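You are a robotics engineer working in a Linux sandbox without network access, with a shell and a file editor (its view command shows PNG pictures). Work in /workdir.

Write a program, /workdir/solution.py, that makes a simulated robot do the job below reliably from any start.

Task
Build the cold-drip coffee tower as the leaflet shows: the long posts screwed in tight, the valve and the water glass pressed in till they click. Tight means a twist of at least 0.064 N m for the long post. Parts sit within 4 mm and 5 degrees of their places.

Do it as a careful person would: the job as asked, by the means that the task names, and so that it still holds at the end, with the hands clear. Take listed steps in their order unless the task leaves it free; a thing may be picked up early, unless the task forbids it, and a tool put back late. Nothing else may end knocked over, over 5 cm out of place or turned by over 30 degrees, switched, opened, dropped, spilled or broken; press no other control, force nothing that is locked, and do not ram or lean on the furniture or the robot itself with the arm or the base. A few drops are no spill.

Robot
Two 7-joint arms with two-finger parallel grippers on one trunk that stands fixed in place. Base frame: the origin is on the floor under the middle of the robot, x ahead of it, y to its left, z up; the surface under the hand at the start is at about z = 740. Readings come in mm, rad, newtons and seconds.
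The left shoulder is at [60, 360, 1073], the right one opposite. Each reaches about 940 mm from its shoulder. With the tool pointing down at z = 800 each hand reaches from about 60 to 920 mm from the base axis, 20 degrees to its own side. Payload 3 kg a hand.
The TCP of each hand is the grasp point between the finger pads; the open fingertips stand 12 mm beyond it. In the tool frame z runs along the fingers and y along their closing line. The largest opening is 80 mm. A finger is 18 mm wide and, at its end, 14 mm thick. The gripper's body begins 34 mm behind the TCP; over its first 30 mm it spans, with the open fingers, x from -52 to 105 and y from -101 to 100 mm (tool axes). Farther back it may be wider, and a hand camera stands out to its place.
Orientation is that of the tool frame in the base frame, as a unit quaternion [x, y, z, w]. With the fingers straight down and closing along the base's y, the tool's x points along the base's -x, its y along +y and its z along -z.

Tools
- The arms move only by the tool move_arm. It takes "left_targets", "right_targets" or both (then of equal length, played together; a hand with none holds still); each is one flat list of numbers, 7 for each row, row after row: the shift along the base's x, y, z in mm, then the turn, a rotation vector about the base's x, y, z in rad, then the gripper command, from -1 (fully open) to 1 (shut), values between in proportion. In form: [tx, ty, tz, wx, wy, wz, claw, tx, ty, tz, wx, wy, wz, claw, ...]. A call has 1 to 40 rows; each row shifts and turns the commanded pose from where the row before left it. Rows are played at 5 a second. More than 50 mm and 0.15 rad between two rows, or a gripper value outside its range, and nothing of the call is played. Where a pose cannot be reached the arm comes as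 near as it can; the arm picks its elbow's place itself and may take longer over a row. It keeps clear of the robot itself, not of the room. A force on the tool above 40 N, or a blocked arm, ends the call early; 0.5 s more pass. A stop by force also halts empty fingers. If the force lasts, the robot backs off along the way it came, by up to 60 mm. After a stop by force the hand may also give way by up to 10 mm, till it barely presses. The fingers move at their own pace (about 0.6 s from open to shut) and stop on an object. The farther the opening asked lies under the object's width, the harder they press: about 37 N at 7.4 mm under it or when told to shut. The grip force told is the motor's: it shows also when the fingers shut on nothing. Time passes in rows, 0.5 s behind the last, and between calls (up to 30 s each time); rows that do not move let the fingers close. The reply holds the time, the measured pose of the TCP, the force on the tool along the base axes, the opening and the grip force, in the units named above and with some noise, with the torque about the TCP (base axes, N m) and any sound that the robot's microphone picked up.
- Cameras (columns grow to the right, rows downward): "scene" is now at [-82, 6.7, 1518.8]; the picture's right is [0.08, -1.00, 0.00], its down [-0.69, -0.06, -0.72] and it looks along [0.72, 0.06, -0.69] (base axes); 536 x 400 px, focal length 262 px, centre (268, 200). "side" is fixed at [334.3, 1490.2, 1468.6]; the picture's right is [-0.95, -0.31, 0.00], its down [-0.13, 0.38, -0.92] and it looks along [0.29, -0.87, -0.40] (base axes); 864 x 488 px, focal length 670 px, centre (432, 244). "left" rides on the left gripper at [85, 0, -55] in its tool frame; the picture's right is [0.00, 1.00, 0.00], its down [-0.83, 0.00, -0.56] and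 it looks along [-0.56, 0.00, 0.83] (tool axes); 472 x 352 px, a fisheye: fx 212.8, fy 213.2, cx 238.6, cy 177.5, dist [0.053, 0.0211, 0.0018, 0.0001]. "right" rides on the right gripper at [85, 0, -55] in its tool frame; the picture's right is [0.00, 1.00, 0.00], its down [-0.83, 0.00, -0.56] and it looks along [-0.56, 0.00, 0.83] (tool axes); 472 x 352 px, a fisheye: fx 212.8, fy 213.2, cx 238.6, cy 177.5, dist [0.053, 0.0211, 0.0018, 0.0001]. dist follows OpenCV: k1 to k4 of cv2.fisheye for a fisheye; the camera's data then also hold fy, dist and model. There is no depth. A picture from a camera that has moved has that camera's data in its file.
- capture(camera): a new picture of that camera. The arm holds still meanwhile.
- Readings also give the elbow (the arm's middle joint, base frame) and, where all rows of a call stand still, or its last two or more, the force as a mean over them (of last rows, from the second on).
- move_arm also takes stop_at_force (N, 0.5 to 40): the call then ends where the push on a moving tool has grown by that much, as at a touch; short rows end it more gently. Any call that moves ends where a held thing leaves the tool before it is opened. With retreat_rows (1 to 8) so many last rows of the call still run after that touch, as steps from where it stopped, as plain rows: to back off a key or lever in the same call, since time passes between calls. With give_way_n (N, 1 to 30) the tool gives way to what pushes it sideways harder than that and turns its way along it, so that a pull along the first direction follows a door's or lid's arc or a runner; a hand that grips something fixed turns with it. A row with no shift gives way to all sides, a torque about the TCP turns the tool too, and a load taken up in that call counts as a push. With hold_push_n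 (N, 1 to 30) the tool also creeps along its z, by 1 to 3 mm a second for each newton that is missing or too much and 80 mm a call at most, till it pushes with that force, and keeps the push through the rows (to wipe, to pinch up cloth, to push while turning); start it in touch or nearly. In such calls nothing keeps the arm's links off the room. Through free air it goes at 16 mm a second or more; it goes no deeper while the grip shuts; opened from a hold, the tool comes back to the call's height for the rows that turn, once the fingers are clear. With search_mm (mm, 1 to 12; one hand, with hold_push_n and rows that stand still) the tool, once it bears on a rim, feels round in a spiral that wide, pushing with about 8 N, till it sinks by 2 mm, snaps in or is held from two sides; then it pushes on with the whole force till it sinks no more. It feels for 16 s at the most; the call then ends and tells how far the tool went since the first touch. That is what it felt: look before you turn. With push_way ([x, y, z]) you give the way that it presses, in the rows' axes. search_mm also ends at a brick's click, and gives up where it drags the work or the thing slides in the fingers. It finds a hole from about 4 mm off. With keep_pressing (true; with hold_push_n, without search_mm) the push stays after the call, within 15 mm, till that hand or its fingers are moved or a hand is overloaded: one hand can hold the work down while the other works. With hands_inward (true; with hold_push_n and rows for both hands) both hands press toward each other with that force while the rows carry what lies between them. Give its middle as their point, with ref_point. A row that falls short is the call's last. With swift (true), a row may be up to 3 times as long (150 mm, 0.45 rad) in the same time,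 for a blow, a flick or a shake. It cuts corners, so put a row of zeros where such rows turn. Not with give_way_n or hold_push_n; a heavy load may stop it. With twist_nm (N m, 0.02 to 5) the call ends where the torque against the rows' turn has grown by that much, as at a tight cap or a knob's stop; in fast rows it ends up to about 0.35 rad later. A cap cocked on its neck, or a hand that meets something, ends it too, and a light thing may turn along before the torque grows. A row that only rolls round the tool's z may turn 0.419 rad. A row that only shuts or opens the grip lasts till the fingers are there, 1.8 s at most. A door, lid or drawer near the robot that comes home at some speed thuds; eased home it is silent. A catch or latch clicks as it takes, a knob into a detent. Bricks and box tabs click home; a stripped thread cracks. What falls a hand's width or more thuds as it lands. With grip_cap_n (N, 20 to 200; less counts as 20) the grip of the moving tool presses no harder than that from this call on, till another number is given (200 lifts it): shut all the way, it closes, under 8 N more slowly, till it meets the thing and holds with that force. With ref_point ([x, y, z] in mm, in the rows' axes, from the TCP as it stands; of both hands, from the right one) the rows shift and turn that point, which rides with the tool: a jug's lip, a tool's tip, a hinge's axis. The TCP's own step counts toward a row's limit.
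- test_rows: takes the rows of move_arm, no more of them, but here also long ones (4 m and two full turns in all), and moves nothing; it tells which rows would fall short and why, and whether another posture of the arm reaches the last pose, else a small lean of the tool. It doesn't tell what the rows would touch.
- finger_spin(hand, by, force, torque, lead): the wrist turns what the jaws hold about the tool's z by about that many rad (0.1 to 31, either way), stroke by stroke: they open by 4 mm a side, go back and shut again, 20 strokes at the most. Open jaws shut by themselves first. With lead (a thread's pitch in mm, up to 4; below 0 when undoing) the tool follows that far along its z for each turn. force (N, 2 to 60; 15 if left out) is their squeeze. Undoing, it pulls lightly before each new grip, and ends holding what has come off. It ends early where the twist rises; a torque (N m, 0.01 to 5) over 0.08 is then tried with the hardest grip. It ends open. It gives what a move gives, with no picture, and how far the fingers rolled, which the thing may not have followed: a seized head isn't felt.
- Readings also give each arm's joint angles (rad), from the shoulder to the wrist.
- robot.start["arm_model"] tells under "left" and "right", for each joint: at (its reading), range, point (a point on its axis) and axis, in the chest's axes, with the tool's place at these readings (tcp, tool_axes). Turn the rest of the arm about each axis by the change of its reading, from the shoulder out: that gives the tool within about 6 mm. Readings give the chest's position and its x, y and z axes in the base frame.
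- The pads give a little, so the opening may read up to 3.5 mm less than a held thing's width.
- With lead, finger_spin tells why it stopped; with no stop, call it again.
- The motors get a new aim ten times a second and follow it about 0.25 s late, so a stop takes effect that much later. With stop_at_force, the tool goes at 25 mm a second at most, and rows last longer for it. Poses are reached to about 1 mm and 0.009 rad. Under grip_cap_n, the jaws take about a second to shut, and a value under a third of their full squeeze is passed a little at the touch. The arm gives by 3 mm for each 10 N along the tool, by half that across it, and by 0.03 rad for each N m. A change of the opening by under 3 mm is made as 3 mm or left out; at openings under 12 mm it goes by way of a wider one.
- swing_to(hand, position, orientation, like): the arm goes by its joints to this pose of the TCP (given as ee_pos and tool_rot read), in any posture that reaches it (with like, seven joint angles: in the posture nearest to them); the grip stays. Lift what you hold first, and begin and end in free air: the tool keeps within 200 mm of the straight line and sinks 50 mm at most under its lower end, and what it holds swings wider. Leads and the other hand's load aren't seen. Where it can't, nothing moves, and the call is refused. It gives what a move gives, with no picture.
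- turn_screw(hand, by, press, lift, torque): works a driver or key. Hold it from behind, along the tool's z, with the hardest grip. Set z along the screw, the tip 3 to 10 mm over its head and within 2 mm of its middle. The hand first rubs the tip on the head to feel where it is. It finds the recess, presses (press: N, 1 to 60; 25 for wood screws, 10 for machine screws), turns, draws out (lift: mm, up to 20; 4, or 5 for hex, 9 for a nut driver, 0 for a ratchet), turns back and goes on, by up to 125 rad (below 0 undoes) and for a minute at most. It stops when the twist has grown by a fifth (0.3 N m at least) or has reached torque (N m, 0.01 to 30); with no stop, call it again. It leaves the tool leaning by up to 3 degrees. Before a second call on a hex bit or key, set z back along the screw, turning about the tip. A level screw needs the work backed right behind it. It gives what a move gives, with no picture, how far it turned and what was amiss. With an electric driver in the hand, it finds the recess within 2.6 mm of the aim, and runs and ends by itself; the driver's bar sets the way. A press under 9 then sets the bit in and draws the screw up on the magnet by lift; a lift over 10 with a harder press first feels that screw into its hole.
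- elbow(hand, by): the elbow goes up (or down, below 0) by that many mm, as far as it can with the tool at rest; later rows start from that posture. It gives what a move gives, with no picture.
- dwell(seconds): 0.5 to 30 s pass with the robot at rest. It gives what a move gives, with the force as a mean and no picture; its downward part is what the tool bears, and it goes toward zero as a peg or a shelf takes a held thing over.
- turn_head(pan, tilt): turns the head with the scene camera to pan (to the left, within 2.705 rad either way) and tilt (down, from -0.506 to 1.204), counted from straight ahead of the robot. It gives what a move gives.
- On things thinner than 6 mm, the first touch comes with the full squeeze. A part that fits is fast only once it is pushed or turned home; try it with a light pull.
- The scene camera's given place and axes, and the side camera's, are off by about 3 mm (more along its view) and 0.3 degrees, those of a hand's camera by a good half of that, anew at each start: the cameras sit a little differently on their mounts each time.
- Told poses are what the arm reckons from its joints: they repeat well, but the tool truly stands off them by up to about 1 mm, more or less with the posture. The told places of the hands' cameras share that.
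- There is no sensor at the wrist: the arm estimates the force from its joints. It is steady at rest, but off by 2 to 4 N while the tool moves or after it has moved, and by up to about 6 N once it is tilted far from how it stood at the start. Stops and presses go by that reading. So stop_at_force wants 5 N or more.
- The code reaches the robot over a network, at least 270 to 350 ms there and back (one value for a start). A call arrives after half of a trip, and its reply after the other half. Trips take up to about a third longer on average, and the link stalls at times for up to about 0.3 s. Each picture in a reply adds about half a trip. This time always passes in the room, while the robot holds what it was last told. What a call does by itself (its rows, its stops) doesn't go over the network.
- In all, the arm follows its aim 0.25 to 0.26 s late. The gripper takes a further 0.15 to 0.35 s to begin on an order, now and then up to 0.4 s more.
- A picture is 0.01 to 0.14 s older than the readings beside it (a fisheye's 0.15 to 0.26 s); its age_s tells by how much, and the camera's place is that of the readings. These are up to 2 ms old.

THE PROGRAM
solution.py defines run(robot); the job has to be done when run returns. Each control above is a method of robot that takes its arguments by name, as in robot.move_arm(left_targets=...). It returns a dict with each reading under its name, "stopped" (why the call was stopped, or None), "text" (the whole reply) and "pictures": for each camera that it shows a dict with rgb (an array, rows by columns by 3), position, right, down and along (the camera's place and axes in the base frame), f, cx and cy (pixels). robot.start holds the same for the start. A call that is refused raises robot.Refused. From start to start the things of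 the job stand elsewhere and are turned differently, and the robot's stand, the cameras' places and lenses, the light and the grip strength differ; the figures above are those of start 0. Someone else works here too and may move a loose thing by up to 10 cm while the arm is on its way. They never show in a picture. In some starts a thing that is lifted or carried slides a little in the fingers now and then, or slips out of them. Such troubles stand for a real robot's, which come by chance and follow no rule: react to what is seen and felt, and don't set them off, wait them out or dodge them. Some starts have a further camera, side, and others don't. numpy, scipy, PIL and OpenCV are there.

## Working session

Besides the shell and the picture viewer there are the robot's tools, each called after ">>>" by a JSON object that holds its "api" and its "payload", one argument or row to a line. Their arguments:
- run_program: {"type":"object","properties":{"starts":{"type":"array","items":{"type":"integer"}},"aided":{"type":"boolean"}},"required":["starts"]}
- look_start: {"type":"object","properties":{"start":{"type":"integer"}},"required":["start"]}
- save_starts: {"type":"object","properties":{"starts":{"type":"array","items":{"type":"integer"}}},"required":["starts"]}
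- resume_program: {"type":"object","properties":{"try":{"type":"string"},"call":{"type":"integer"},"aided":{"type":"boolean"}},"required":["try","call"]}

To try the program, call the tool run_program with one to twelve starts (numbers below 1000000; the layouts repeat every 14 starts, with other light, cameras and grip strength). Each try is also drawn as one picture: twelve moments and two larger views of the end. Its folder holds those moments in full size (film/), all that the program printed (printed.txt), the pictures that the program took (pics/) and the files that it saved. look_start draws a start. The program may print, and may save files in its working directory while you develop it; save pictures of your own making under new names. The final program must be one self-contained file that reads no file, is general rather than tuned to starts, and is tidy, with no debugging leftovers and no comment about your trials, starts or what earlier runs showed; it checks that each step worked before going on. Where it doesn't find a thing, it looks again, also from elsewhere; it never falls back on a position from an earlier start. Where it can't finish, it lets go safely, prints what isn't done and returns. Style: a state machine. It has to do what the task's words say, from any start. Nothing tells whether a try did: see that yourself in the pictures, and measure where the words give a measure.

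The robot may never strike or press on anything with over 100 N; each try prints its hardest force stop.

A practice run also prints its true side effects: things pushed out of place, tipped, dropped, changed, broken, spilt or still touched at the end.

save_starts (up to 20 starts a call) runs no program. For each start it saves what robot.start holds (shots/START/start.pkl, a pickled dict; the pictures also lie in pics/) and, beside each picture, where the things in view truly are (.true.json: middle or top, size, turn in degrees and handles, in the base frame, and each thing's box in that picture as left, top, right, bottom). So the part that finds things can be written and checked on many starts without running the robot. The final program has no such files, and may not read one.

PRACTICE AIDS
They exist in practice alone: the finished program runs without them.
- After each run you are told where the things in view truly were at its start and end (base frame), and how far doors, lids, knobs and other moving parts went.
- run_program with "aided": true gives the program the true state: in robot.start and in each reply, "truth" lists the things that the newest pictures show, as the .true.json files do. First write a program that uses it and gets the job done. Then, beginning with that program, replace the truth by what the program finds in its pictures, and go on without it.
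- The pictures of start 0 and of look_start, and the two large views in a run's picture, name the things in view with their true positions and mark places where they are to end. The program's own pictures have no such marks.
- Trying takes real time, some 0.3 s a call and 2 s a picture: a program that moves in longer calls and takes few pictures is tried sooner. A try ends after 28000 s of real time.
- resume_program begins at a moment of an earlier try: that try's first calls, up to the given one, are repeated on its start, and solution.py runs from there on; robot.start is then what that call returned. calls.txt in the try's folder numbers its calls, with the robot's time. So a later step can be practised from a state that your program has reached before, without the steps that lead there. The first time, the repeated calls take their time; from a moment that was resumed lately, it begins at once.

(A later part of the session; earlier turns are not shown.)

```bash
cd /workdir; cat src/s2*.py src/s3*.py
```

```text
TABLE_Z = 740.0
TABLE = Model(Block((0, -596, -40), (700, 596, 0), WOOD))
LEAFLET, LEAFLET_LEAN = Model(Block((0, -207, -6), (303, 207, 0), WHITE)), turn(Y, math.radians(-61))
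POST_SEATS = {LONG_POST: [(-80, y, 11.5) for y in (-15, 45, 105)], SHORT_POST: [(x, -90, 11.5) for x in (-12, 43, 98)]}
POST_BOARD = Model(Block((-140, -135, 0), (140, 135, 10), BIRCH),
                   *[(holder(12, 5.5, 12.5), (x, y, 10)) for seats in POST_SEATS.values() for x, y, _ in seats])
GLASS_BOARD = Model(Block((-140, -135, 0), (140, 135, 10), BIRCH), (holder(33.3, 25.8, 48.2), (-90, 5, 10)),
                    (holder(15.5, 8.5, 40), (-10, 97, 10)), (holder(12.4, 6.2, 12.7), (85, 90, 10)))
SHELF_SEATS = {CUP_SHELF: (40, 49, 22), TOP_SHELF: (55, -47, 22)}

LONG_POSTS, SHORT_POSTS = ([f'{kind} post {k}' for k in (1, 2, 3)] for kind in ('long', 'short'))
THREAD, PITCH, TIGHT = 5.0, 1.25, 0.08


class Step(NamedTuple):
    """A part's seat in the frame of the base, the parts that take it, how deep it goes into them, how far off it
    may be and still go in, and whether it has to be pressed till it clicks."""
    seat: np.ndarray
    supports: list
    depth: float
    play: float
    clicks: bool = False


STEPS = {'flask': Step(frame(11.2 * Z), ['base'], 7, 2),
         **{name: Step(frame(at), ['base'], 11.2, 0.6) for name, at in zip(LONG_POSTS, circle_of_three(6.9))},
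         'cup shelf': Step(frame(129.5 * Z), LONG_POSTS, 13.4, 1.3),
         'grounds cup': Step(frame(94.6 * Z), ['cup shelf'], 30, 2),
         'drip screen': Step(frame(143.8 * Z), ['grounds cup'], 17, 1.6),
         **{name: Step(frame(at), ['cup shelf'], 10, 0.7) for name, at in zip(SHORT_POSTS, circle_of_three(141.3, np.pi / 3))},
         'top shelf': Step(frame(215.9 * Z, turn(Z, np.pi / 3)), SHORT_POSTS, 13.4, 1.3),
         'valve': Step(frame(200 * Z), ['top shelf'], 28, 2, clicks=True),
         'water glass': Step(frame(244.9 * Z), ['valve'], 11, 1.5, clicks=True),
         'lid': Step(frame(317.2 * Z), ['water glass'], 6.7, 2)}

# The hand, in the tool's frame.
FULL_GAP = 80.0


def hand_blocks(gap):
    blocks = [Block((-21, -102, -112), (21, 102, -34)), Block((-52, -17, -79), (-20, 17, -42))]
    for inner, outer, low, high in ((0, 14, -5, 12), (1, 21, -14, -5), (4, 27, -34, -14)):
        blocks += [Block((-9, gap / 2 + inner, low), (9, gap / 2 + outer, high)),
                   Block((-9, -gap / 2 - outer, low), (9, -gap / 2 - inner, high))]
    return blocks


# ------------------------------------------------------------------------------------------------ vision

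# Each material's look as a mix of (share, brightness, warmth, greenness, and the spread of these three),
# all as logarithms against the table top's colour.
COLOURS = {
    WOOD: [(0.90, -0.07, 0.73, 0.109, 0.21, 0.09, 0.018), (0.10, 0.22, 0.40, 0.065, 0.17, 0.14, 0.023)],
    BIRCH: [(0.89, 0.11, 0.43, 0.101, 0.18, 0.07, 0.018), (0.11, -0.34, 0.49, 0.099, 0.34, 0.08, 0.018)],
    WALNUT: [(0.50, -0.73, 0.74, 0.009, 0.16, 0.11, 0.020), (0.34, -0.98, 0.95, 0.041, 0.19, 0.09, 0.026),
             (0.16, -0.28, 0.39, 0.001, 0.23, 0.14, 0.030)],
    BRASS: [(0.52, -0.93, 1.73, 0.387, 0.19, 0.13, 0.046), (0.30, -0.71, 1.37, 0.301, 0.27, 0.13, 0.050),
            (0.18, -0.31, 1.00, 0.240, 0.34, 0.17, 0.049)],
    GLASS: [(0.60, -0.09, 0.13, 0.098, 0.19, 0.08, 0.022), (0.40, -0.24, 0.23, 0.092, 0.17, 0.09, 0.021)],
    STEEL: [(0.57, -0.24, 0.24, 0.055, 0.23, 0.09, 0.018), (0.27, 0.31, 0.07, 0.043, 0.26, 0.09, 0.018),
            (0.15, -0.41, 0.49, 0.076, 0.17, 0.08, 0.019)],
    WHITE: [(1.00, 0.27, 0.18, 0.060, 0.21, 0.09, 0.018)],
    BLACK: [(0.65, -1.41, 0.18, 0.015, 0.41, 0.13, 0.028), (0.35, -1.89, 0.33, -0.016, 0.26, 0.19, 0.046)],
    FLOOR: [(0.76, -0.15, 0.56, 0.047, 0.26, 0.11, 0.018), (0.24, -1.12, 0.15, 0.048, 0.46, 0.56, 0.055)],
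    CLOTH: [(0.64, -0.46, 0.51, -0.088, 0.47, 0.14, 0.056), (0.36, -0.98, 1.05, -0.335, 0.44, 0.24, 0.118)],
    GROUNDS: [(1.00, -1.70, 0.51, -0.056, 0.20, 0.09, 0.033)],
    HOLE: [(0.64, -2.18, 0.51, -0.078, 0.20, 0.24, 0.057), (0.36, -1.58, 1.06, 0.036, 0.21, 0.16, 0.071)],
    INK: [(1.00, -0.60, -0.10, 0.030, 0.30, 0.20, 0.040)],
}
FAR = 1e4


def told_pose(picture):
    return frame(picture['position'], spin(rotvec(np.c_[picture['right'], picture['down'], picture['along']])))


class Eye:
    """One hand's camera: its lens, its colour balance, its told place on the tool and the correction of that."""

    def __init__(self, picture, tool):
        self.mount = inv(tool) @ told_pose(picture)
        self.focal, self.centre = np.array([picture['f'], picture['fy']]), np.array([picture['cx'], picture['cy']])
        self.dist, self.size = np.array(picture['dist']), np.array(picture['rgb'].shape[1::-1])
        self.fix, self.table_colour, self.hands = np.eye(4), np.array([0.66, 0.46, 0.27]), {}
        self.shape = tuple(self.size[::-1] // 2)
        xy = (grid(np.arange(self.shape[0]), np.arange(self.shape[1]))[:, ::-1] * 2 + 0.5 - self.centre) / self.focal
        angles = np.linspace(0, 1.6, 200)
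        angle = np.interp(norm(xy, axis=1), self.bend(angles), angles)
        self.rays = np.c_[unit(xy) * np.sin(angle)[:, None], np.cos(angle)]
        self.rim = angle > 1.06

    def bend(self, angle):
        k, a = self.dist, angle * angle
        return angle * (1 + a * (k[0] + a * (k[1] + a * (k[2] + a * k[3]))))

    def project(self, P):
        """Pixels and distances of points given in the camera's frame."""
        aside = np.maximum(np.hypot(P[..., 0], P[..., 1]), 1e-9)
        scale = self.bend(np.arctan2(aside, P[..., 2])) / aside
        return self.centre + self.focal * P[..., :2] * scale[..., None], np.hypot(aside, P[..., 2])

    def hand_depth(self, gap):
        """Distance to the own hand along each ray; nought outside the lens's circle."""
        gap = round(gap)
        if gap not in self.hands:
            T = self.mount @ self.fix
            rays, depth = self.rays @ T[:3, :3].T + 1e-9, np.where(self.rim, 0, FAR)
            for block in hand_blocks(gap):
                a, b = (block.low - 2.5 - T[:3, 3]) / rays, (block.high + 2.5 - T[:3, 3]) / rays
                enter, leave = np.minimum(a, b).max(1), np.maximum(a, b).min(1)
                depth = np.where((enter < leave) & (enter > 0), np.minimum(depth, enter), depth)
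            self.hands[gap] = depth
        return self.hands[gap]


class View:
    """A picture of a hand's camera. `held` is what the hand carried at the time."""

    def __init__(self, picture, eye, gap):
        self.eye, self.gap, self.rgb, self.traced, self.held = eye, gap, picture['rgb'], {}, []
        self.told = told_pose(picture)
        self.tool = self.told @ inv(eye.mount)

    @property
    def T(self):
        return self.told @ self.eye.fix

    @cached_property
    def tone(self):
        """Brightness, warmth and greenness of each pixel."""
        r, g, b = np.log(self.rgb / (255 * self.eye.table_colour) * [1.3, 1, 0.6] + 0.08).transpose(2, 0, 1)
        return np.stack([(r + g + b) / 3, r - b, g - (r + b) / 2], -1).astype(np.float32)

    @cached_property
    def materials(self):
        """For each material, how far each pixel looks like it rather than like anything else (0 to 1)."""
        tone = cv2.GaussianBlur(self.tone, (0, 0), 0.7).transpose(2, 0, 1).copy()
        like = np.zeros((len(COLOURS),) + tone.shape[1:], np.float32)
        for material, mix in COLOURS.items():
            for share, *numbers in mix:
                off = sum(((tone[k] - numbers[k]) / numbers[k + 3]) ** 2 for k in range(3))
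                like[material] += share / math.prod(numbers[3:]) * (1 + off / 8) ** -5.5
        usual = like.mean(0) + 0.15 * (like[WOOD] + like[BIRCH] + like[FLOOR]) + 0.01
        return like / (like + usual)

    def project(self, P):
        T = self.T
        return self.eye.project((P - T[:3, 3]) @ T[:3, :3])

    def pixel(self, uv, stride=1):
        """Row and column indices for these pixels."""
        col, row = (np.clip(uv[..., k] + 0.5, 0, self.eye.size[k] - 1).astype(int) // stride for k in range(2))
        return row, col

    def trace(self, thing):
        """The rays that meet the thing's round pieces, at what distance and on what material."""
        local, known = inv(thing.T) @ self.T, self.traced.get(thing.name)
        if known is None or np.abs(known[0] - local).max() > 1 or np.abs(known[0] - local)[:, :3].max() > 0.02:
            model, start = thing.model, local[:3, 3]
            rays, towards = self.eye.rays @ local[:3, :3].T, model.middle - start
            along = rays @ towards
            half = model.radius ** 2 - towards @ towards + along ** 2
            live = np.flatnonzero((half > 0) & (along > -model.radius))
            reached, end = np.maximum(along - np.sqrt(np.abs(half)), 5), along + np.sqrt(np.abs(half))
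            met = np.zeros(len(rays), bool)
            for _ in range(40 if model.rounds else 0):
                gap = model.distance(start + rays[live] * reached[live, None], model.rounds)
                reached[live] += np.maximum(gap, 0.6)
                met[live[gap < 0.4]] = True
                live = live[(gap >= 0.4) & (reached[live] < end[live])]
            material = model.material(start + rays[met] * reached[met, None])
            known = self.traced[thing.name] = local, np.flatnonzero(met), reached[met], material
        return known[1:]

    def cover(self, things):
        """Half-size pictures of the distance to the hand or the nearest of these things, and of what it is made."""
        depth = self.eye.hand_depth(self.gap).copy()
        family = np.zeros(len(depth), np.uint8)
        for thing in things + self.held:
            rays, distance, material = self.trace(thing)
            nearer = distance < depth[rays]
            depth[rays[nearer]], family[rays[nearer]] = distance[nearer], FAMILY[material[nearer]]
        depth = depth.reshape(self.eye.shape).astype(np.float32)
        depth[[0, -1]] = depth[:, [0, -1]] = 0
        return cv2.erode(depth, np.ones((3, 3))), cv2.dilate(family.reshape(self.eye.shape), np.ones((3, 3)))

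    def sight(self, P, cover, material=None):
        """Pixels of these points, and whether each is in sight and not in front of more of that material."""
        uv, distance = self.project(P)
        cell = self.pixel(uv, 2)
        seen = cover[0][cell] > distance - 4
        if material is not None:
            seen &= (cover[0][cell] == FAR) | (cover[1][cell] != FAMILY[material])
        return uv, seen

    def match(self, P, material, cover):
        """For sets of points (..., n, 3) whose first half should show a material and whose second half should not:
        each half's agreement, and the share of it that tells, as (2, ..., 2)."""
        uv, seen = self.sight(P, cover, material)
        agree = (2 * self.materials[(material,) + self.pixel(uv)] - 1) * seen
        halves = seen.shape[:-1] + (2, -1)
        return np.array([agree.reshape(halves).mean(-1) * [1, -1], seen.reshape(halves).mean(-1)])

    def measure(self, thing, reach, cover):
        """Seeks the thing's edges within `reach` pixels. Gives for each its point, its outward way, how far out
        it was found (mm), pixels per mm, how clear it was (0 to 1) and its material."""
        T = thing.T
        eye = (inv(T) @ self.T)[:3, 3]
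        step = max(3 * norm(eye - thing.model.middle) / self.eye.focal[0], 1.5)
        P, tangent, out, material = thing.model.edges(eye, step)
        P, tangent, out = place(T, P), tangent @ T[:3, :3].T, out @ T[:3, :3].T
        uv, seen = self.sight(P, cover)
        P, tangent, out, material, uv = P[seen], tangent[seen], out[seen], material[seen], uv[seen]
        if not len(P):
            return np.zeros((0, 10))
        along = unit(self.project(P + 0.3 * tangent)[0] - uv)
        across = along[:, ::-1] * [1, -1]
        scale = ((self.project(P + 0.3 * out)[0] - uv) * across).sum(1) / 0.3
        across, scale = across * np.sign(scale)[:, None], np.abs(scale)
        ticks = np.arange(-2 * reach - 6, 2 * reach + 7) / 2
        lines = uv[:, None] + ticks[:, None] * across[:, None]
        tone = sum(cv2.remap(self.tone, (lines + side * along[:, None]).astype(np.float32), None, cv2.INTER_CUBIC)
                   for side in (-0.7, 0.7)) / 2
        tone = tone * [1, 1, 1.5] * np.exp(0.5 * tone[..., :1])
        slope = norm(tone[:, 6:-4] + tone[:, 7:-3] - tone[:, 4:-6] - tone[:, 3:-7], axis=-1) / 2
        inside = self.materials[(material[:, None],) + self.pixel(lines)]
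        drop = (inside[:, :-12] + inside[:, 2:-10] - inside[:, 10:-2] - inside[:, 12:]) / 2
        drawn = material == INK
        slope[drawn], drop[drawn] = np.maximum((tone[:, :-10] + tone[:, 10:] - 2 * tone[:, 5:-5])[drawn] @ [1, 1, 0], 0), 0.5
        peak = (slope[:, 1:-1] >= slope[:, :-2]) & (slope[:, 1:-1] > slope[:, 2:])
        clear = peak * slope[:, 1:-1] / (slope[:, 1:-1] + 0.12) * np.clip(0.3 + drop, 0.05, 1)
        best = (clear * np.exp(-(ticks[6:-6] / reach) ** 2)).argmax(1)
        rows = np.arange(len(P))
        a, b, c = (slope[rows, best + k] for k in range(3))
        offset = ticks[6 + best] + np.clip((a - c) / np.minimum(a - 2 * b + c, -1e-6), -1, 1) / 4
        return np.c_[P, out, offset / scale, scale, clear[rows, best], material]


def twist(step, about):
    """The rigid motion for a shift (first three) and a turn about a point (last three)."""
    R = spin(step[3:])
    return frame(about + step[:3] - R @ about, R)


def edge_terms(edges, about, reach):
    """Linear terms of a rigid motion about a point, the misfits and the weights, for measured edges."""
    P, out, offset, scale, clear = edges[:, :3], edges[:, 3:6], *edges[:, 6:9].T
    weight = clear * scale ** 2 / (1 + (offset * scale / (0.25 * reach)) ** 2) ** 2
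    return np.c_[out, np.cross(P - about, out)], offset, weight


def fit(thing, views, others, spread, reaches=(6, 4, 3, 2, 2), along=()):
    """Moves a thing, and `along` with it, onto their edges in the views. `spread` is how far it may be off: along
    and about its own axes. Gives the thing at its new pose and the share of the edges that were found there."""
    group, motion, moved = [thing, *along], np.eye(4), np.zeros(6)
    sights = [(member, view, view.cover(others + [t for t in group if t is not member])) for member in group for view in views]
    prior, basis = np.diag(0.6 / np.square(spread)), np.kron(np.eye(2), thing.T[:3, :3])
    for reach in reaches:
        edges = np.concatenate([view.measure(member.at(motion @ member.T), reach, cover) for member, view, cover in sights])
        for _ in range(3):
            middle = place(motion, [thing.middle])[0]
            J, offset, weight = edge_terms(edges, middle, reach)
            J = J @ basis
            step = np.linalg.solve(J.T * weight @ J + prior, J.T @ (weight * offset) - prior @ moved)
            moved += step
            edges[:, 6] -= J @ step
            motion = twist(basis @ step, middle) @ motion
    found = np.minimum(edges[:, 8] / 0.35, 1) * np.exp(-(edges[:, 6] * edges[:, 7]) ** 2 / 1.5)
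    weight = (np.bincount(edges[:, 9].astype(int)) + 10.0)[edges[:, 9].astype(int)] ** -0.5
    return thing.at(motion @ thing.T), found @ weight / (weight.sum() + 1)


def rate(model, middles, ups, views, covers):
    """How well a round model with these middles and axes matches the views' colours (1 at best)."""
    total = np.zeros((2, len(middles), 2))
    for view, cover in zip(views, covers):
        back = view.T[:3, 3] - middles
        slant = np.round(np.degrees(angle_between(back, ups)) / 10).astype(int) * 10
        kinds, which = np.unique(slant, return_inverse=True)
        P, material = (np.array(rows)[which] for rows in zip(*map(model.template, kinds)))
        nearness = (250 / np.maximum(norm(back, axis=1, keepdims=True), 150)) ** 2
        total += nearness * view.match(place(frame(middles, axes(ups, back)), P), material, cover)
    return total[0] / (total[1] + 0.2) @ [0.6, 0.4]


def best_views(point, views, things, count):
    """The nearest views that have this point in sight, and their covers."""
    around = point + 25 * np.r_[np.eye(3), -np.eye(3)[:2]]
    views = [view for view in views if view.sight(around, view.cover([]))[1].mean() > 0.5]
    views = sorted(views, key=lambda view: norm(view.T[:3, 3] - point))[:count]
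    return views, [view.cover(things) for view in views]


def share_of(material, points, views, things, blur=5):
    """How far the views show this material at these points, where no known thing accounts for it."""
    total, sight = np.zeros(len(points)), np.zeros(len(points))
    for view in views:
        uv, seen = view.sight(points, view.cover(things), material)
        weight = seen * (300 / np.maximum(norm(points - view.T[:3, 3], axis=1), 200)) ** 2
        total += weight * cv2.blur(view.materials[material], (blur, blur))[view.pixel(uv)]
        sight += weight
    return total / (sight + 0.4)


def peaks(points, score, count, apart):
    spots, score = [], score.copy()
    while len(spots) < count and score.max() > 0.15:
        spots.append(points[score.argmax()])
        score[norm((points - spots[-1])[:, :2], axis=1) < apart] = 0
    return spots


def foot(model, ups):
    """How far a round model reaches below its middle when its axis points these ways."""
    r, z = model.pieces[0][0].a.T
    return (r * np.hypot(ups[:, :1], ups[:, 1:2]) - (z - model.middle[2]) * ups[:, 2:]).max(1)


def climb(model, middles, ups, views, covers, flat):
    """Improves guesses at a round model's middle and axis by the views' colours. Gives the best unlike poses.
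    `flat` keeps the guesses' height and axis."""
    rng, freedom = np.random.default_rng(0), np.array([[[1, 1, 0]], [[0, 0, 0]]]) if flat else 1
    for noise, count in ((5, 12), (4, 9), (3, 7), (2, 5), (1.2, 4), (0, 3)):
        middles[:, 2] = np.maximum(middles[:, 2], TABLE_Z - 1 + foot(model, ups))
        score, kept = rate(model, middles, ups, views, covers), []
        least = score.max() - 0.12 - 0.05 * noise
        while len(kept) < count and score.max() > least:
            kept.append(score.argmax())
            score[(ups @ ups[kept[-1]] > 0.88) & (norm(middles - middles[kept[-1]], axis=1) < 0.5 * model.radius)] = -9
        again = np.repeat(kept, 30 if noise else 1)
        shake = rng.normal(size=(2, len(again), 3)) * noise * freedom * (np.arange(len(again)) % 30 > 0)[:, None]
        middles, ups = middles[again] + shake[0], unit(ups[again] + shake[1] * 1.5 / model.radius)
    return frame(middles - ups * model.middle[2], axes(ups))


def guesses(model, spot, height=None):
    """Middles and axes for a round model that stands or lies near a spot, or stands at a known height there."""
    rng, large = np.random.default_rng(0), model.radius > 75
    if height is not None:
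        shifts = grid(span(-56, 56, 8), span(-56, 56, 8), [TABLE_Z + height + model.middle[2] - spot[2]])
        return spot + shifts, np.tile(Z, (len(shifts), 1))
    ups = unit(rng.normal(size=(400 if large else 1000, 3)))
    ups[:300 if large else 120], ups[-40:] = Z, -Z
    ups[:, 2] = np.abs(ups[:, 2]) if large else ups[:, 2]
    middles = spot + model.radius * (0.25 * rng.normal(size=ups.shape) + 0.3 * ups * rng.normal(size=(len(ups), 1)))
    middles[:, 2] = TABLE_Z + foot(model, ups) + rng.choice([0, 0, 5, 10, 10, 22, 22 if large else 2, 34], len(ups))
    return middles, ups


def turn_to_holes(thing, views, covers):
    """Turns a disc about its axis till its holes and sockets lie where the views show them."""
    if len(thing.model.pieces) == 1:
        return thing
    marks = np.array([at + [0, 0, solid.a[:, 1].max()] for solid, at in thing.model.pieces[1:]])
    poses = thing.T @ frame(R=turn(Z, np.radians(np.arange(0, 120, 2))))
    score = np.zeros(len(poses))
    for view, cover in zip(views, covers):
        uv, seen = view.sight(place(poses, marks), cover)
        look = np.stack([-cv2.blur(view.tone[..., 0], (3, 3)), 2 * cv2.blur(view.materials[BRASS], (9, 9))])
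        look = look[((np.arange(len(marks)) >= 3).astype(int),) + view.pixel(uv)]
        if seen.any():
            score += ((look - np.median(look[seen])) * seen).sum(1)
    return thing.at(poses[score.argmax()])


LOOSE, FLAT = (8, 8, 8, 0.2, 0.2, 0.1), (6, 6, 0.01, 1e-4, 1e-4, 0.1)


def quality(thing, found, views, covers):
    """How sure it is that the thing is there: by its colours and by its edges."""
    return (rate(thing.model, thing.middle[None], thing.axis[None], views, covers)[0] + found) / 2


def best_pose(thing, middles, ups, views, others, flat=False):
    """The thing in the pose that suits the views best, starting from these guesses, and how sure that is."""
    near, covers = best_views(middles.mean(0), views, others, 6)
    poses = climb(thing.model, middles, ups, near, covers, flat) if near else []
    fitted = [fit(turn_to_holes(thing.at(T), near, covers), near, others, FLAT if flat else LOOSE) for T in poses]
    return max([(t, quality(t, found, near, covers)) for t, found in fitted] + [(thing, 0)], key=lambda pair: pair[1])


def fit_held(thing, view):
    """Finds a held thing anew, also where its weight has made it slide or swing between the fingers."""
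    model, covers, spread = thing.model, [view.cover([])], np.array([0.7, 0.5, 0.7, 0.005, 0.012, 0.01])
    down, weight = unit(-view.tool[2, :3] * [1, 0, 1]), place(inv(view.tool), [thing.middle])[0]
    steps = grid(span(-6, 24, 1.5), span(0, np.clip(angle_about(Y, weight, down), -1, 1), 0.05))
    poses = view.tool @ frame(steps[:, :1] * down, turn(Y, steps[:, 1])) @ inv(view.tool) @ thing.T
    score = rate(model, place(poses, [model.middle])[:, 0], poses[:, :3, 2], [view], covers)
    fitted = [fit(thing, [view], [], spread)]
    for _ in range(6):
        best = score.argmax()
        fitted.append(fit(thing.at(poses[best]), [view], [], 1.5 * spread))
        score[norm((steps - steps[best]) * [1, 30], axis=1) < 2.5] = -9
    rated = np.array([quality(*pair, [view], covers) for pair in fitted])
    note('  held', rated, [round(float(norm(t.middle - thing.middle)), 1) for t, _ in fitted]) if rated.max() > rated[0] + 0.025 else None  # DEBUG
    best = rated.argmax() if rated.max() > rated[0] + 0.04 else 0
    return fitted[best][0], rated[best]


def slide(model, start, scatter, views, others):
    """Shifts and turns a block on the table, about `scatter` from a start, to where its top matches the views."""
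    block, rng, covers = model.pieces[0][0], np.random.default_rng(0), [view.cover(others) for view in views]
    rim = block.edges(None, (block.high - block.low).sum() / 80)
    best, spread = start, np.array(scatter, float)
    for _ in range(7):
        band = np.clip(spread[0] / 2, 6, 50)
        points = np.concatenate([rim[:, :3] + rim[:, 6:9] * band * k for k in (-1.5, -0.5, 0.5, 1.5)])
        steps = rng.normal(size=(200, 3)) * spread * (np.arange(200) > 0)[:, None]
        poses = frame(best[:3, 3] + np.c_[steps[:, :2], np.zeros(200)], turn(Z, steps[:, 2]) @ best[:3, :3])
        P = place(poses, points)
        total = sum(view.match(P, np.array(block.material), cover) for view, cover in zip(views, covers))
        score = (total[0] / (total[1] + 0.5)).mean(-1)
        best, spread = poses[score.argmax()], spread * 0.55
    return best, score.max()


def balance(views):
    """Takes the table top's colour, in the views of one camera, as that camera's measure for all colours."""
    colours = []
    for view in views:
        x, y, _ = view.tool[:3, 3]
        uv, seen = view.sight(grid(span(x - 150, x + 250, 8), span(y - 300, y + 300, 8), [TABLE_Z]), view.cover([]))
        colours.append(view.rgb[view.pixel(uv[seen])] + 1.0)
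    colours = np.concatenate(colours)
    colours = colours[colours[:, 1] > np.percentile(colours[:, 1], 35)]
    warmth = colours[:, 0] / colours[:, 2]
    views[0].eye.table_colour = np.median(colours[warmth > np.percentile(warmth, 60)], 0) / 255


def calibrate(views, things, others):
    """Fits the place of one camera on its hand, together with things that lie flat at known heights."""
    eye, things, size = views[0].eye, list(things), 6 + 3 * len(things)
    prior, moved = np.diag(0.6 / np.square([2, 2, 2] + [0.004] * 3 + [8, 8, 0.1] * len(things))), np.zeros(size)
    for reach in (7, 5, 4, 3, 2, 2):
        normal, right = prior.copy(), -prior @ moved
        for view in views:
            for k, thing in enumerate(things):
                if norm(thing.middle - view.T[:3, 3]) < 450:
                    edges = view.measure(thing, reach, view.cover([t for t in others if t.name != thing.name]))
                    own, offset, weight = edge_terms(edges, thing.middle, reach)
                    J = np.zeros((len(edges), size))
                    J[:, :6] = -edge_terms(edges, view.T[:3, 3], reach)[0] @ np.kron(np.eye(2), view.T[:3, :3])
                    J[:, 6 + 3 * k:9 + 3 * k] = own[:, [0, 1, 5]]
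                    normal, right = normal + 0.1 * J.T * weight @ J, right + 0.1 * J.T @ (weight * offset)
        step = np.linalg.solve(normal, right)
        moved += step
        eye.fix = eye.fix @ twist(step[:6], np.zeros(3))
        things = [thing.at(twist(np.array([x, y, 0, 0, 0, yaw]), thing.middle) @ thing.T)
                  for thing, (x, y, yaw) in zip(things, step[6:].reshape(-1, 3))]
    eye.hands.clear()
```

```bash
cd /workdir; cat src/s4*.py src/s5*.py
```

```text
# ------------------------------------------------------------------------------------------------- world

PARTS = {'base': BASE, 'flask': FLASK, **dict.fromkeys(LONG_POSTS, LONG_POST), 'cup shelf': CUP_SHELF,
         'grounds cup': CUP, 'drip screen': SCREEN, **dict.fromkeys(SHORT_POSTS, SHORT_POST), 'top shelf': TOP_SHELF,
         'valve': VALVE, 'water glass': WATER_GLASS, 'lid': LID}
DISCS = ['base', 'cup shelf', 'top shelf']
LOOSE_PARTS = ['flask', 'grounds cup', 'drip screen', 'valve', 'water glass', 'lid']
GLASSWARE = ['flask', 'grounds cup', 'water glass']
TELLTALES = {BASE: [WALNUT], CUP_SHELF: [WALNUT], TOP_SHELF: [WALNUT], LID: [WALNUT], FLASK: [GLASS],
             CUP: [GLASS, GROUNDS], WATER_GLASS: [GLASS], SCREEN: [STEEL], VALVE: [BLACK], LONG_POST: [BRASS],
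             SHORT_POST: [BRASS]}
SURE = 0.4


def level(T, height):
    return frame((T[0, 3], T[1, 3], height), axes(Z, T[:3, 0]))


def clash(a, b):
    """Whether two things claim much the same room."""
    if norm(a.middle - b.middle) > a.model.radius + b.model.radius:
        return False
    a, b = sorted((a, b), key=lambda thing: thing.model.radius)
    gaps = b.distance(place(a.T, a.model.surface(6)))
    alike = a.model.radius > 0.6 * b.model.radius and norm(a.middle - b.middle) < 0.55 * a.model.radius
    return alike or np.mean(gaps < -2) > 0.1 or gaps.min() < -8


class World:
    """Where things are, as far as it is known, and which parts sit in the tower."""

    def __init__(self):
        self.things, self.table, self.built = {}, None, []

    def __getitem__(self, name):
        return self.things[name]

    def put(self, thing):
        self.things[thing.name] = thing

    def others(self, *names):
        return [thing for name, thing in self.things.items() if name not in names]

    def seat(self, name):
        return Thing(name, PARTS[name], self['base'].T @ STEPS[name].seat)

    def later(self, name):
        """The other things as they will be when this part's turn has come."""
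        before = list(STEPS)[:list(STEPS).index(name)]
        return self.others(name, *before) + [self.seat(part) for part in before]

    def set_base(self, T):
        self.put(self['base'].at(level(T, TABLE_Z)))
        for name in self.built:
            self.put(self.seat(name))

    def refit_tower(self, views, *loose):
        """Fits the tower anew, as one body. Gives the base's pose just as these views show it."""
        others, start, rng, best = self.others('base', *self.built, *loose), self['base'], np.random.default_rng(0), (None, -1)
        for scatter in (0, 0, 1, 1, 1, 2, 2, 2):
            shake = twist(rng.normal(size=6) * [5, 5, 0, 0, 0, 0.08] * scatter, start.middle)
            base, *parts = (self[name].at(shake @ self[name].T) for name in ['base'] + self.built)
            reaches = (9, 6, 4, 3, 2, 2) if best[0] is None else (18, 13, 9, 6, 4, 3, 2, 2)
            best = max(best, fit(base, views, others, (4, 4, 1.5, 0.005, 0.005, 0.04), reaches, parts), key=lambda pair: pair[1])
            if best[1] > 0.48:
                break
        base, found = best
        note('tower', found, scatter, base.T[:3, 3] - start.T[:3, 3], np.degrees(rotvec(base.T[:3, :3] @ start.T[:3, :3].T)))  # DEBUG
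        if found < 0.3:
            return start.T
        self.set_base(base.T)
        return base.T

    def true_seat(self, name, views):
        """A part's seat just as these views show it: by the tower, and then by the parts that take it."""
        base, step = self.refit_tower(views, name), STEPS[name]
        tower = {part: self[part].at(base @ inv(self['base'].T) @ self[part].T) for part in ['base'] + self.built}
        drawn, seen = [], []
        for support in step.supports:
            others = [tower.get(thing.name, thing) for thing in self.others(support, name)]
            thing, _ = fit(tower[support], views, others, (0.6, 0.6, 0.01, 1e-4, 1e-4, 0.008), (3, 2, 2))
            marks = circle_of_three(0) if support in DISCS else [np.zeros(3)]
            drawn.append(place(tower[support].T, marks))
            seen.append(place(thing.T, marks))
        drawn, seen = np.concatenate(drawn), np.concatenate(seen)
        spokes = drawn - drawn.mean(0)
        yaw = np.cross(spokes, seen - drawn)[:, 2].sum() / ((spokes ** 2).sum() + 1)
        note('supports', (seen - drawn).mean(0), np.degrees(yaw)) if norm((seen - drawn).mean(0)) > 0.3 else None  # DEBUG
        return twist(np.r_[(seen - drawn).mean(0), yaw * Z], drawn.mean(0)) @ base @ step.seat

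    def follow(self, name, views):
        """Finds a loose part anew at or near its known place. Gives how sure that is."""
        thing, sureness = self.refit(name, views, (1.5, 1.5, 1.5, 0.03, 0.03, 0.03))
        note('follow', sureness, thing.middle - self[name].middle, np.degrees(angle_between(thing.axis, self[name].axis)))  # DEBUG
        if sureness < SURE + 0.14:
            rival, better = best_pose(thing, *guesses(thing.model, thing.middle), views, self.others(name))
            note('  rival', better, rival.middle - thing.middle, np.degrees(angle_between(thing.axis, rival.axis)))  # DEBUG
            if better > sureness + 0.06:
                thing, sureness = rival, better
        if sureness > SURE:
            self.put(thing)
            if thing.axis[2] > 0.999:
                self.put(thing.at(frame(thing.middle, axes(Z, thing.T[:3, 0])) @ frame(-thing.model.middle)))
                self.put(self.refit(name, views, (1, 1, 1, 1e-4, 1e-4, 0.03))[0])
        return sureness

    def find(self, names, views, heights=None):
        """Searches the table for parts that may be taken for each other, perhaps standing at known heights.
        Gives the names of those not found."""
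        for name in names:
            self.things.pop(name, None)
        points = grid(span(480, 1050, 8), span(-650, 750, 8), TABLE_Z + np.array([8, 20, 32, 46, 60]))
        known, size, spots = self.others(), PARTS[names[0]].radius, {}
        for material in {material for name in names for material in TELLTALES[PARTS[name]]}:
            spots[material] = peaks(points, share_of(material, points, views, known, 61 if size > 75 else 5), 10, 1.3 * size)
        options = {name: [(None, 0)] for name in names}
        for batch in (slice(len(names) + 1), slice(len(names) + 1, None)):
            for name, height in zip(names, heights or [None] * len(names)):
                for spot in (spot for material in TELLTALES[PARTS[name]] for spot in spots[material][batch]):
                    starts = guesses(PARTS[name], spot, height)
                    thing, sureness = best_pose(Thing(name, PARTS[name]), *starts, views, known, height is not None)
                    if sureness > SURE and not any(clash(thing, other) for other in known):
                        options[name].append((thing, sureness))
            for choice in sorted(product(*options.values()), key=lambda choice: -sum(sureness for _, sureness in choice)):
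                things = [thing for thing, _ in choice if thing]
                if not any(clash(a, b) for a, b in combinations(things, 2)):
                    break
            if min(sureness for _, sureness in choice) > SURE + 0.12:
                break
        for thing in things:
            self.put(thing)
        self.debug = getattr(self, 'debug', []) + [[[(round(float(q), 2), t.name, t.middle.round().astype(int).tolist()) for t, q in sorted(o[1:], key=lambda c: -c[1])[:3]]] for o in options.values()]  # DEBUG
        return [name for name in names if name not in self.things]

    def refit(self, name, views, spread=LOOSE):
        """Fits a known thing anew. Gives it at its new pose, and how sure that is."""
        others = self.others(name)
        near, covers = best_views(self[name].middle, views, others, 6)
        if not near:
            return self[name], 0
        thing, found = fit(self[name], near, others, spread)
        return thing, quality(thing, found, near, covers) if name in PARTS else found

    def find_fixtures(self, views):
        """Places the boards under their shelves, calibrates the cameras by them, and finds table and leaflet."""
        for name, model, shelf in (('post board', POST_BOARD, 'cup shelf'), ('glass board', GLASS_BOARD, 'top shelf')):
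            seat = frame(SHELF_SEATS[PARTS[shelf]])
            near, covers = best_views(self[shelf].middle, views, self.others(), 6)
            starts = frame(self[shelf].T[:3, 3], turn(Z, np.radians([0, 90, 180, 270]))) @ inv(seat)
            pose, _ = max((slide(model, T, (12, 12, 0.25), near, self.others()) for T in starts), key=lambda r: r[1])
            self.put(Thing(name, model, pose))
            self.put(self.refit(name, views, FLAT)[0])
            for kind, seats in POST_SEATS.items() if model is POST_BOARD else ():
                for post_name, at in zip([n for n in PARTS if PARTS[n] is kind], seats):
                    self.put(Thing(post_name, kind, self[name].T @ frame(at)))
        flat = DISCS + ['post board', 'glass board']
        for eye in {view.eye for view in views}:
            calibrate([view for view in views if view.eye is eye], [self[name] for name in flat], self.others())
        for name in flat:
            self.put(self.refit(name, views, FLAT)[0])
        x, y, _ = self['base'].middle
        table, _ = slide(TABLE, frame((x - 170, y, TABLE_Z)), (60, 80, 0.03), views, self.others())
        starts = frame(table[:3, 3] + grid([430], [-300, 0, 300], [0]), table[:3, :3] @ LEAFLET_LEAN)
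        leaflet, _ = max((slide(LEAFLET, T, (60, 90, 0.12), views, self.others()) for T in starts), key=lambda r: r[1])
        self.table = Thing('table', TABLE, table)
        self.put(Thing('leaflet', LEAFLET, leaflet))

    def understand(self, views):
        """Finds everything in views of the whole table. Gives the names of the parts that are missing."""
        self.things = {}
        if self.find(DISCS, views, [SHELF_SEATS.get(PARTS[name], 0 * Z)[2] for name in DISCS]):
            return [name for name in PARTS if name not in self.things]
        self.find_fixtures(views)
        astray = []
        for name in LONG_POSTS + SHORT_POSTS:
            thing, sureness = self.refit(name, views, (3, 3, 0.5, 0.03, 0.03, 0.01))
            self.put(thing)
            if sureness < SURE:
                astray.append(name)
        groups = [GLASSWARE, ['valve'], ['drip screen'], ['lid']] + [[name] for name in astray]
        return [name for group in groups for name in self.find(group, views)]


# --------------------------------------------------------------------------------------------------- arms

def two_turns(a, b, u, v, sign):
    """The angles about a and b that take u to v; nan where there are none."""
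    c, n = a @ b, np.cross(a, b)
    x, y = (c * (u @ b) - v @ a) / (c * c - 1), (c * (v @ a) - u @ b) / (c * c - 1)
    rest = ((u * u).sum(-1) - x * x - y * y - 2 * x * y * c) / (n @ n)
    between = x[:, None] * a + y[:, None] * b + (sign * np.sqrt(np.where(rest < 0, np.nan, rest)))[:, None] * n
    return angle_about(a, between, v), angle_about(b, u, between)


class Arm:
    """Kinematics of one arm: a ball shoulder, an elbow, a two-axis wrist and the tool's roll."""

    def __init__(self, model, chest):
        self.at, (self.low, self.high) = np.array(model['at']), np.array(model['range']).T
        self.point, self.axis = place(chest, model['point']), unit(model['axis']) @ chest[:3, :3].T
        self.tool = chest @ frame(model['tcp'], spin(rotvec(np.array(model['tool_axes']).T)))
        self.shoulder, self.elbow, self.wrist = self.point[[0, 3, 4]]
        self.sense = np.sign(self.axis[6] @ self.tool[:3, 2])
        self.rolls = span(self.low[6] + 0.1, self.high[6] - 0.1, 0.15)

    def forward(self, q):
        """The tool's pose, the elbow and the wrist for joint angles (..., 7)."""
        change, R, shift, points = np.asarray(q) - self.at, np.eye(3), np.zeros(3), []
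        for i in range(7):
            points.append(mul(R, self.point[i]) + shift)
            R = R @ turn(self.axis[i], change[..., i])
            shift = points[-1] - mul(R, self.point[i])
        return frame(shift, R) @ self.tool, points[3], points[4]

    def inverse(self, T):
        """All postures for the tool poses (n, 4, 4): the index of the pose and the joint angles of each."""
        axis, T = self.axis, T @ inv(self.tool)
        R6 = T[:, None, :3, :3] @ turn(axis[6], self.at[6] - self.rolls)
        reach = self.shoulder - place(T, self.point[6:]) - mul(R6, self.wrist - self.point[6])
        fore, upper = self.wrist - self.elbow, self.shoulder - self.elbow
        cos = (fore @ fore + upper @ upper - (reach ** 2).sum(-1)) / (2 * norm(fore) * norm(upper))
        pose, roll = (np.repeat(index, 2) for index in np.nonzero(np.abs(cos) < 1))
        R6, bend, sign = R6[pose, roll], angle_about(axis[3], fore, upper), np.resize([1, -1], len(pose))
        d4 = bend - np.sign(bend) * np.arccos(cos[pose, roll])
        R4 = turn(axis[3], d4)
        d5, d6 = two_turns(axis[4], axis[5], mul(R6.swapaxes(1, 2), reach[pose, roll]), upper @ R4 - fore, sign)
        keep = np.repeat(np.flatnonzero(np.isfinite(d5)), 2)
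        R3 = (R6 @ (R4 @ turn(axis[4], d5) @ turn(axis[5], d6)).swapaxes(1, 2))[keep]
        d1, d2 = two_turns(axis[0], axis[1], np.tile(axis[2], (len(keep), 1)), R3 @ axis[2], np.resize([1, -1], len(keep)))
        d3 = angle_about(axis[2], axis[1], mul((turn(axis[0], d1) @ turn(axis[1], d2)).swapaxes(1, 2), R3 @ axis[1]))
        q = np.c_[d1, d2, d3, d4[keep], d5[keep], d6[keep], self.rolls[roll[keep]] - self.at[6]] + self.at
        middle = (self.low + self.high) / 2
        q = (q - middle + np.pi) % (2 * np.pi) - np.pi + middle
        within = ((q > self.low + 0.08) & (q < self.high - 0.08)).all(1)
        return pose[keep][within], q[within]

    def strain(self, q):
        """How awkward postures are: near the joints' ends, stretched out, or with the elbow swung aside."""
        room = np.minimum(q - self.low, self.high - q)
        return (6 * (np.maximum(0.5 - room, 0) ** 2).sum(-1) + 8 * np.maximum(1.0 - q[..., 3], 0) ** 2
                + q ** 2 @ [0.1, 0, 0.3, 0, 0.1, 0, 0] + np.maximum(np.abs(q[..., 1]) - 1.2, 0) * 3)

    def postures(self, T, like=None):
        """The easiest posture for each tool pose and its cost, which is infinite for poses out of reach."""
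        pose, q = self.inverse(T)
        cost = self.strain(q) + (0 if like is None else np.abs(q - like).sum(1))
        order = np.argsort(-cost)
        best, costs = np.tile(self.at, (len(T), 1)), np.full(len(T), np.inf)
        best[pose[order]], costs[pose[order]] = q[order], cost[order]
        return best, costs

    def balls(self, q):
        """Balls round the wrist and the forearm, for joint angles (n, 7)."""
        T, elbow, wrist = self.forward(q)
        side = 55 * unit(np.cross(T[:, :3, 2], wrist - T[:, :3, 3]))
        centres = [wrist + side, wrist - side] + [wrist + share * (elbow - wrist) for share in span(0, 1, 0.2)]
        return np.concatenate([np.stack(centres, 1), np.full((len(q), len(centres), 1), 70)], -1)


def packed(block, radius, margin):
    """Balls (centre, radius) that fill a block, and points along the two long edges of its far face."""
    low, high = block.low, block.high
    inner = grid(*[span(a + radius, max(b - radius, a + radius), 1.3 * radius) for a, b in zip(low, high)])
    edge = grid([low[0], high[0]], span(low[1], high[1], max(1.3 * radius, 15)), [high[2]])
    return np.r_[np.c_[inner, np.full(len(inner), radius + margin)], np.c_[edge, np.full(len(edge), margin)]]


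@cache
def hand_balls(gap):
    """Balls round the hand, in the tool's frame. Those of the bulky parts include a margin."""
    sizes = [(21, 4), (16, 4)] + [(4.5, 0)] * 2 + [(4.5, 0.5)] * 2 + [(9, 1)] * 2
    camera = [(95, 0, -65, 28), (72, 0, -80, 20), (45, 0, -88, 20)]
    flange = [(0, 0, z, 54) for z in (-150, -190, -225)]
    flange += [(60 * math.cos(a), 60 * math.sin(a), -135, 32) for a in np.arange(8) * np.pi / 4]
    return np.concatenate([packed(block, *size) for block, size in zip(hand_blocks(gap), sizes)] + [camera, flange])


def part_balls(model, T=np.eye(4)):
    points = place(T, model.surface(max(model.radius / 6, 7)))
    return np.c_[points, np.zeros(len(points))]


def carried(T, balls):
    """Balls (n, 4) given in the frames T (..., 4, 4), as (..., n, 4)."""
    centres = place(T, balls[:, :3])
    return np.concatenate([centres, np.broadcast_to(balls[:, 3:], centres.shape[:-1] + (1,))], -1)


def clearance(balls, things, most=30):
    """The least distance of each set of balls (..., n, 4) from the table and these things, up to `most`."""
    flat = balls.reshape(-1, 4)
    lowest = flat[:, 2] - flat[:, 3]
    gaps = np.minimum(lowest - TABLE_Z, most)
    low = np.arange(len(flat))
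    for thing in sorted(things, key=lambda thing: -thing.top):
        low = near = low[lowest[low] < thing.top + most]
        for k in (1, 0):
            near = near[np.abs(flat[near, k] - thing.middle[k]) < thing.model.radius + flat[near, 3] + most]
        if len(near):
            gaps[near] = np.minimum(gaps[near], thing.distance(flat[near, :3]) - flat[near, 3])
    return gaps.reshape(balls.shape[:-1]).min(-1)


def joint_line(a, b, step):
    return a + span(0, 1, step / max(np.abs(b - a) @ [1, 1, 0.6, 0.6, 0.4, 0.4, 0.2], 1e-6))[:, None] * (b - a)


def find_way(arm, start, goal, balls, things, toll):
    """Postures that lead from one posture to another clear of the things, or None. Detours go up and towards the
    shoulder; `toll` gives an extra cost for tool poses on the way."""
    def room(q):
        return np.minimum(clearance(carried(arm.forward(q)[0], balls), things), clearance(arm.balls(q), things))

    def detours(q):
        T = arm.forward(q)[0]
        inward = unit((arm.shoulder - T[:3, 3]) * [1, 1, 0])
        shifts = grid([0, 40, 90, 150, 230, 320], [0, 50, 120, 200, 300])[1:] @ [Z, inward]
        found, cost = arm.postures(frame(T[:3, 3] + shifts, T[:3, :3]), q)
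        found = found[cost < np.inf]
        return np.r_[[q], found[room(found) > 25]] if len(found) else q[None]

    def length(a, b):
        path = arm.forward(a[..., None, :] + span(0, 1, 0.2)[:, None] * (b - a)[..., None, :])[0]
        steps = norm(np.diff(path[..., :3, 3], axis=-2), axis=-1)
        return (steps * (1 + toll(path[..., 1:, :, :]))).sum(-1) + 30 * np.abs(b - a).sum(-1)

    @cache
    def free(a, b):
        q = joint_line(ends[a], ends[b], 0.02)
        along = span(0, 1, 1 / max(len(q) - 1, 1)) * np.abs(ends[b] - ends[a]).max()
        gaps = room(q)
        return (gaps > np.minimum(20, np.minimum(gaps[0] + 40 * along, gaps[-1] + 40 * along[::-1]) - 2)).all()

    outs, ins = detours(start), detours(goal)
    ends = np.r_[outs, ins]
    cost = length(start, outs)[:, None] + length(outs[:, None], ins[None]) + length(ins, goal)
    for a, b in zip(*np.unravel_index(np.argsort(cost, axis=None), cost.shape)):
        b += len(outs)
        if free(0, a) and free(b, len(outs)) and free(a, b):
            return ends[[0, a, b, len(outs)]]
    return None
```

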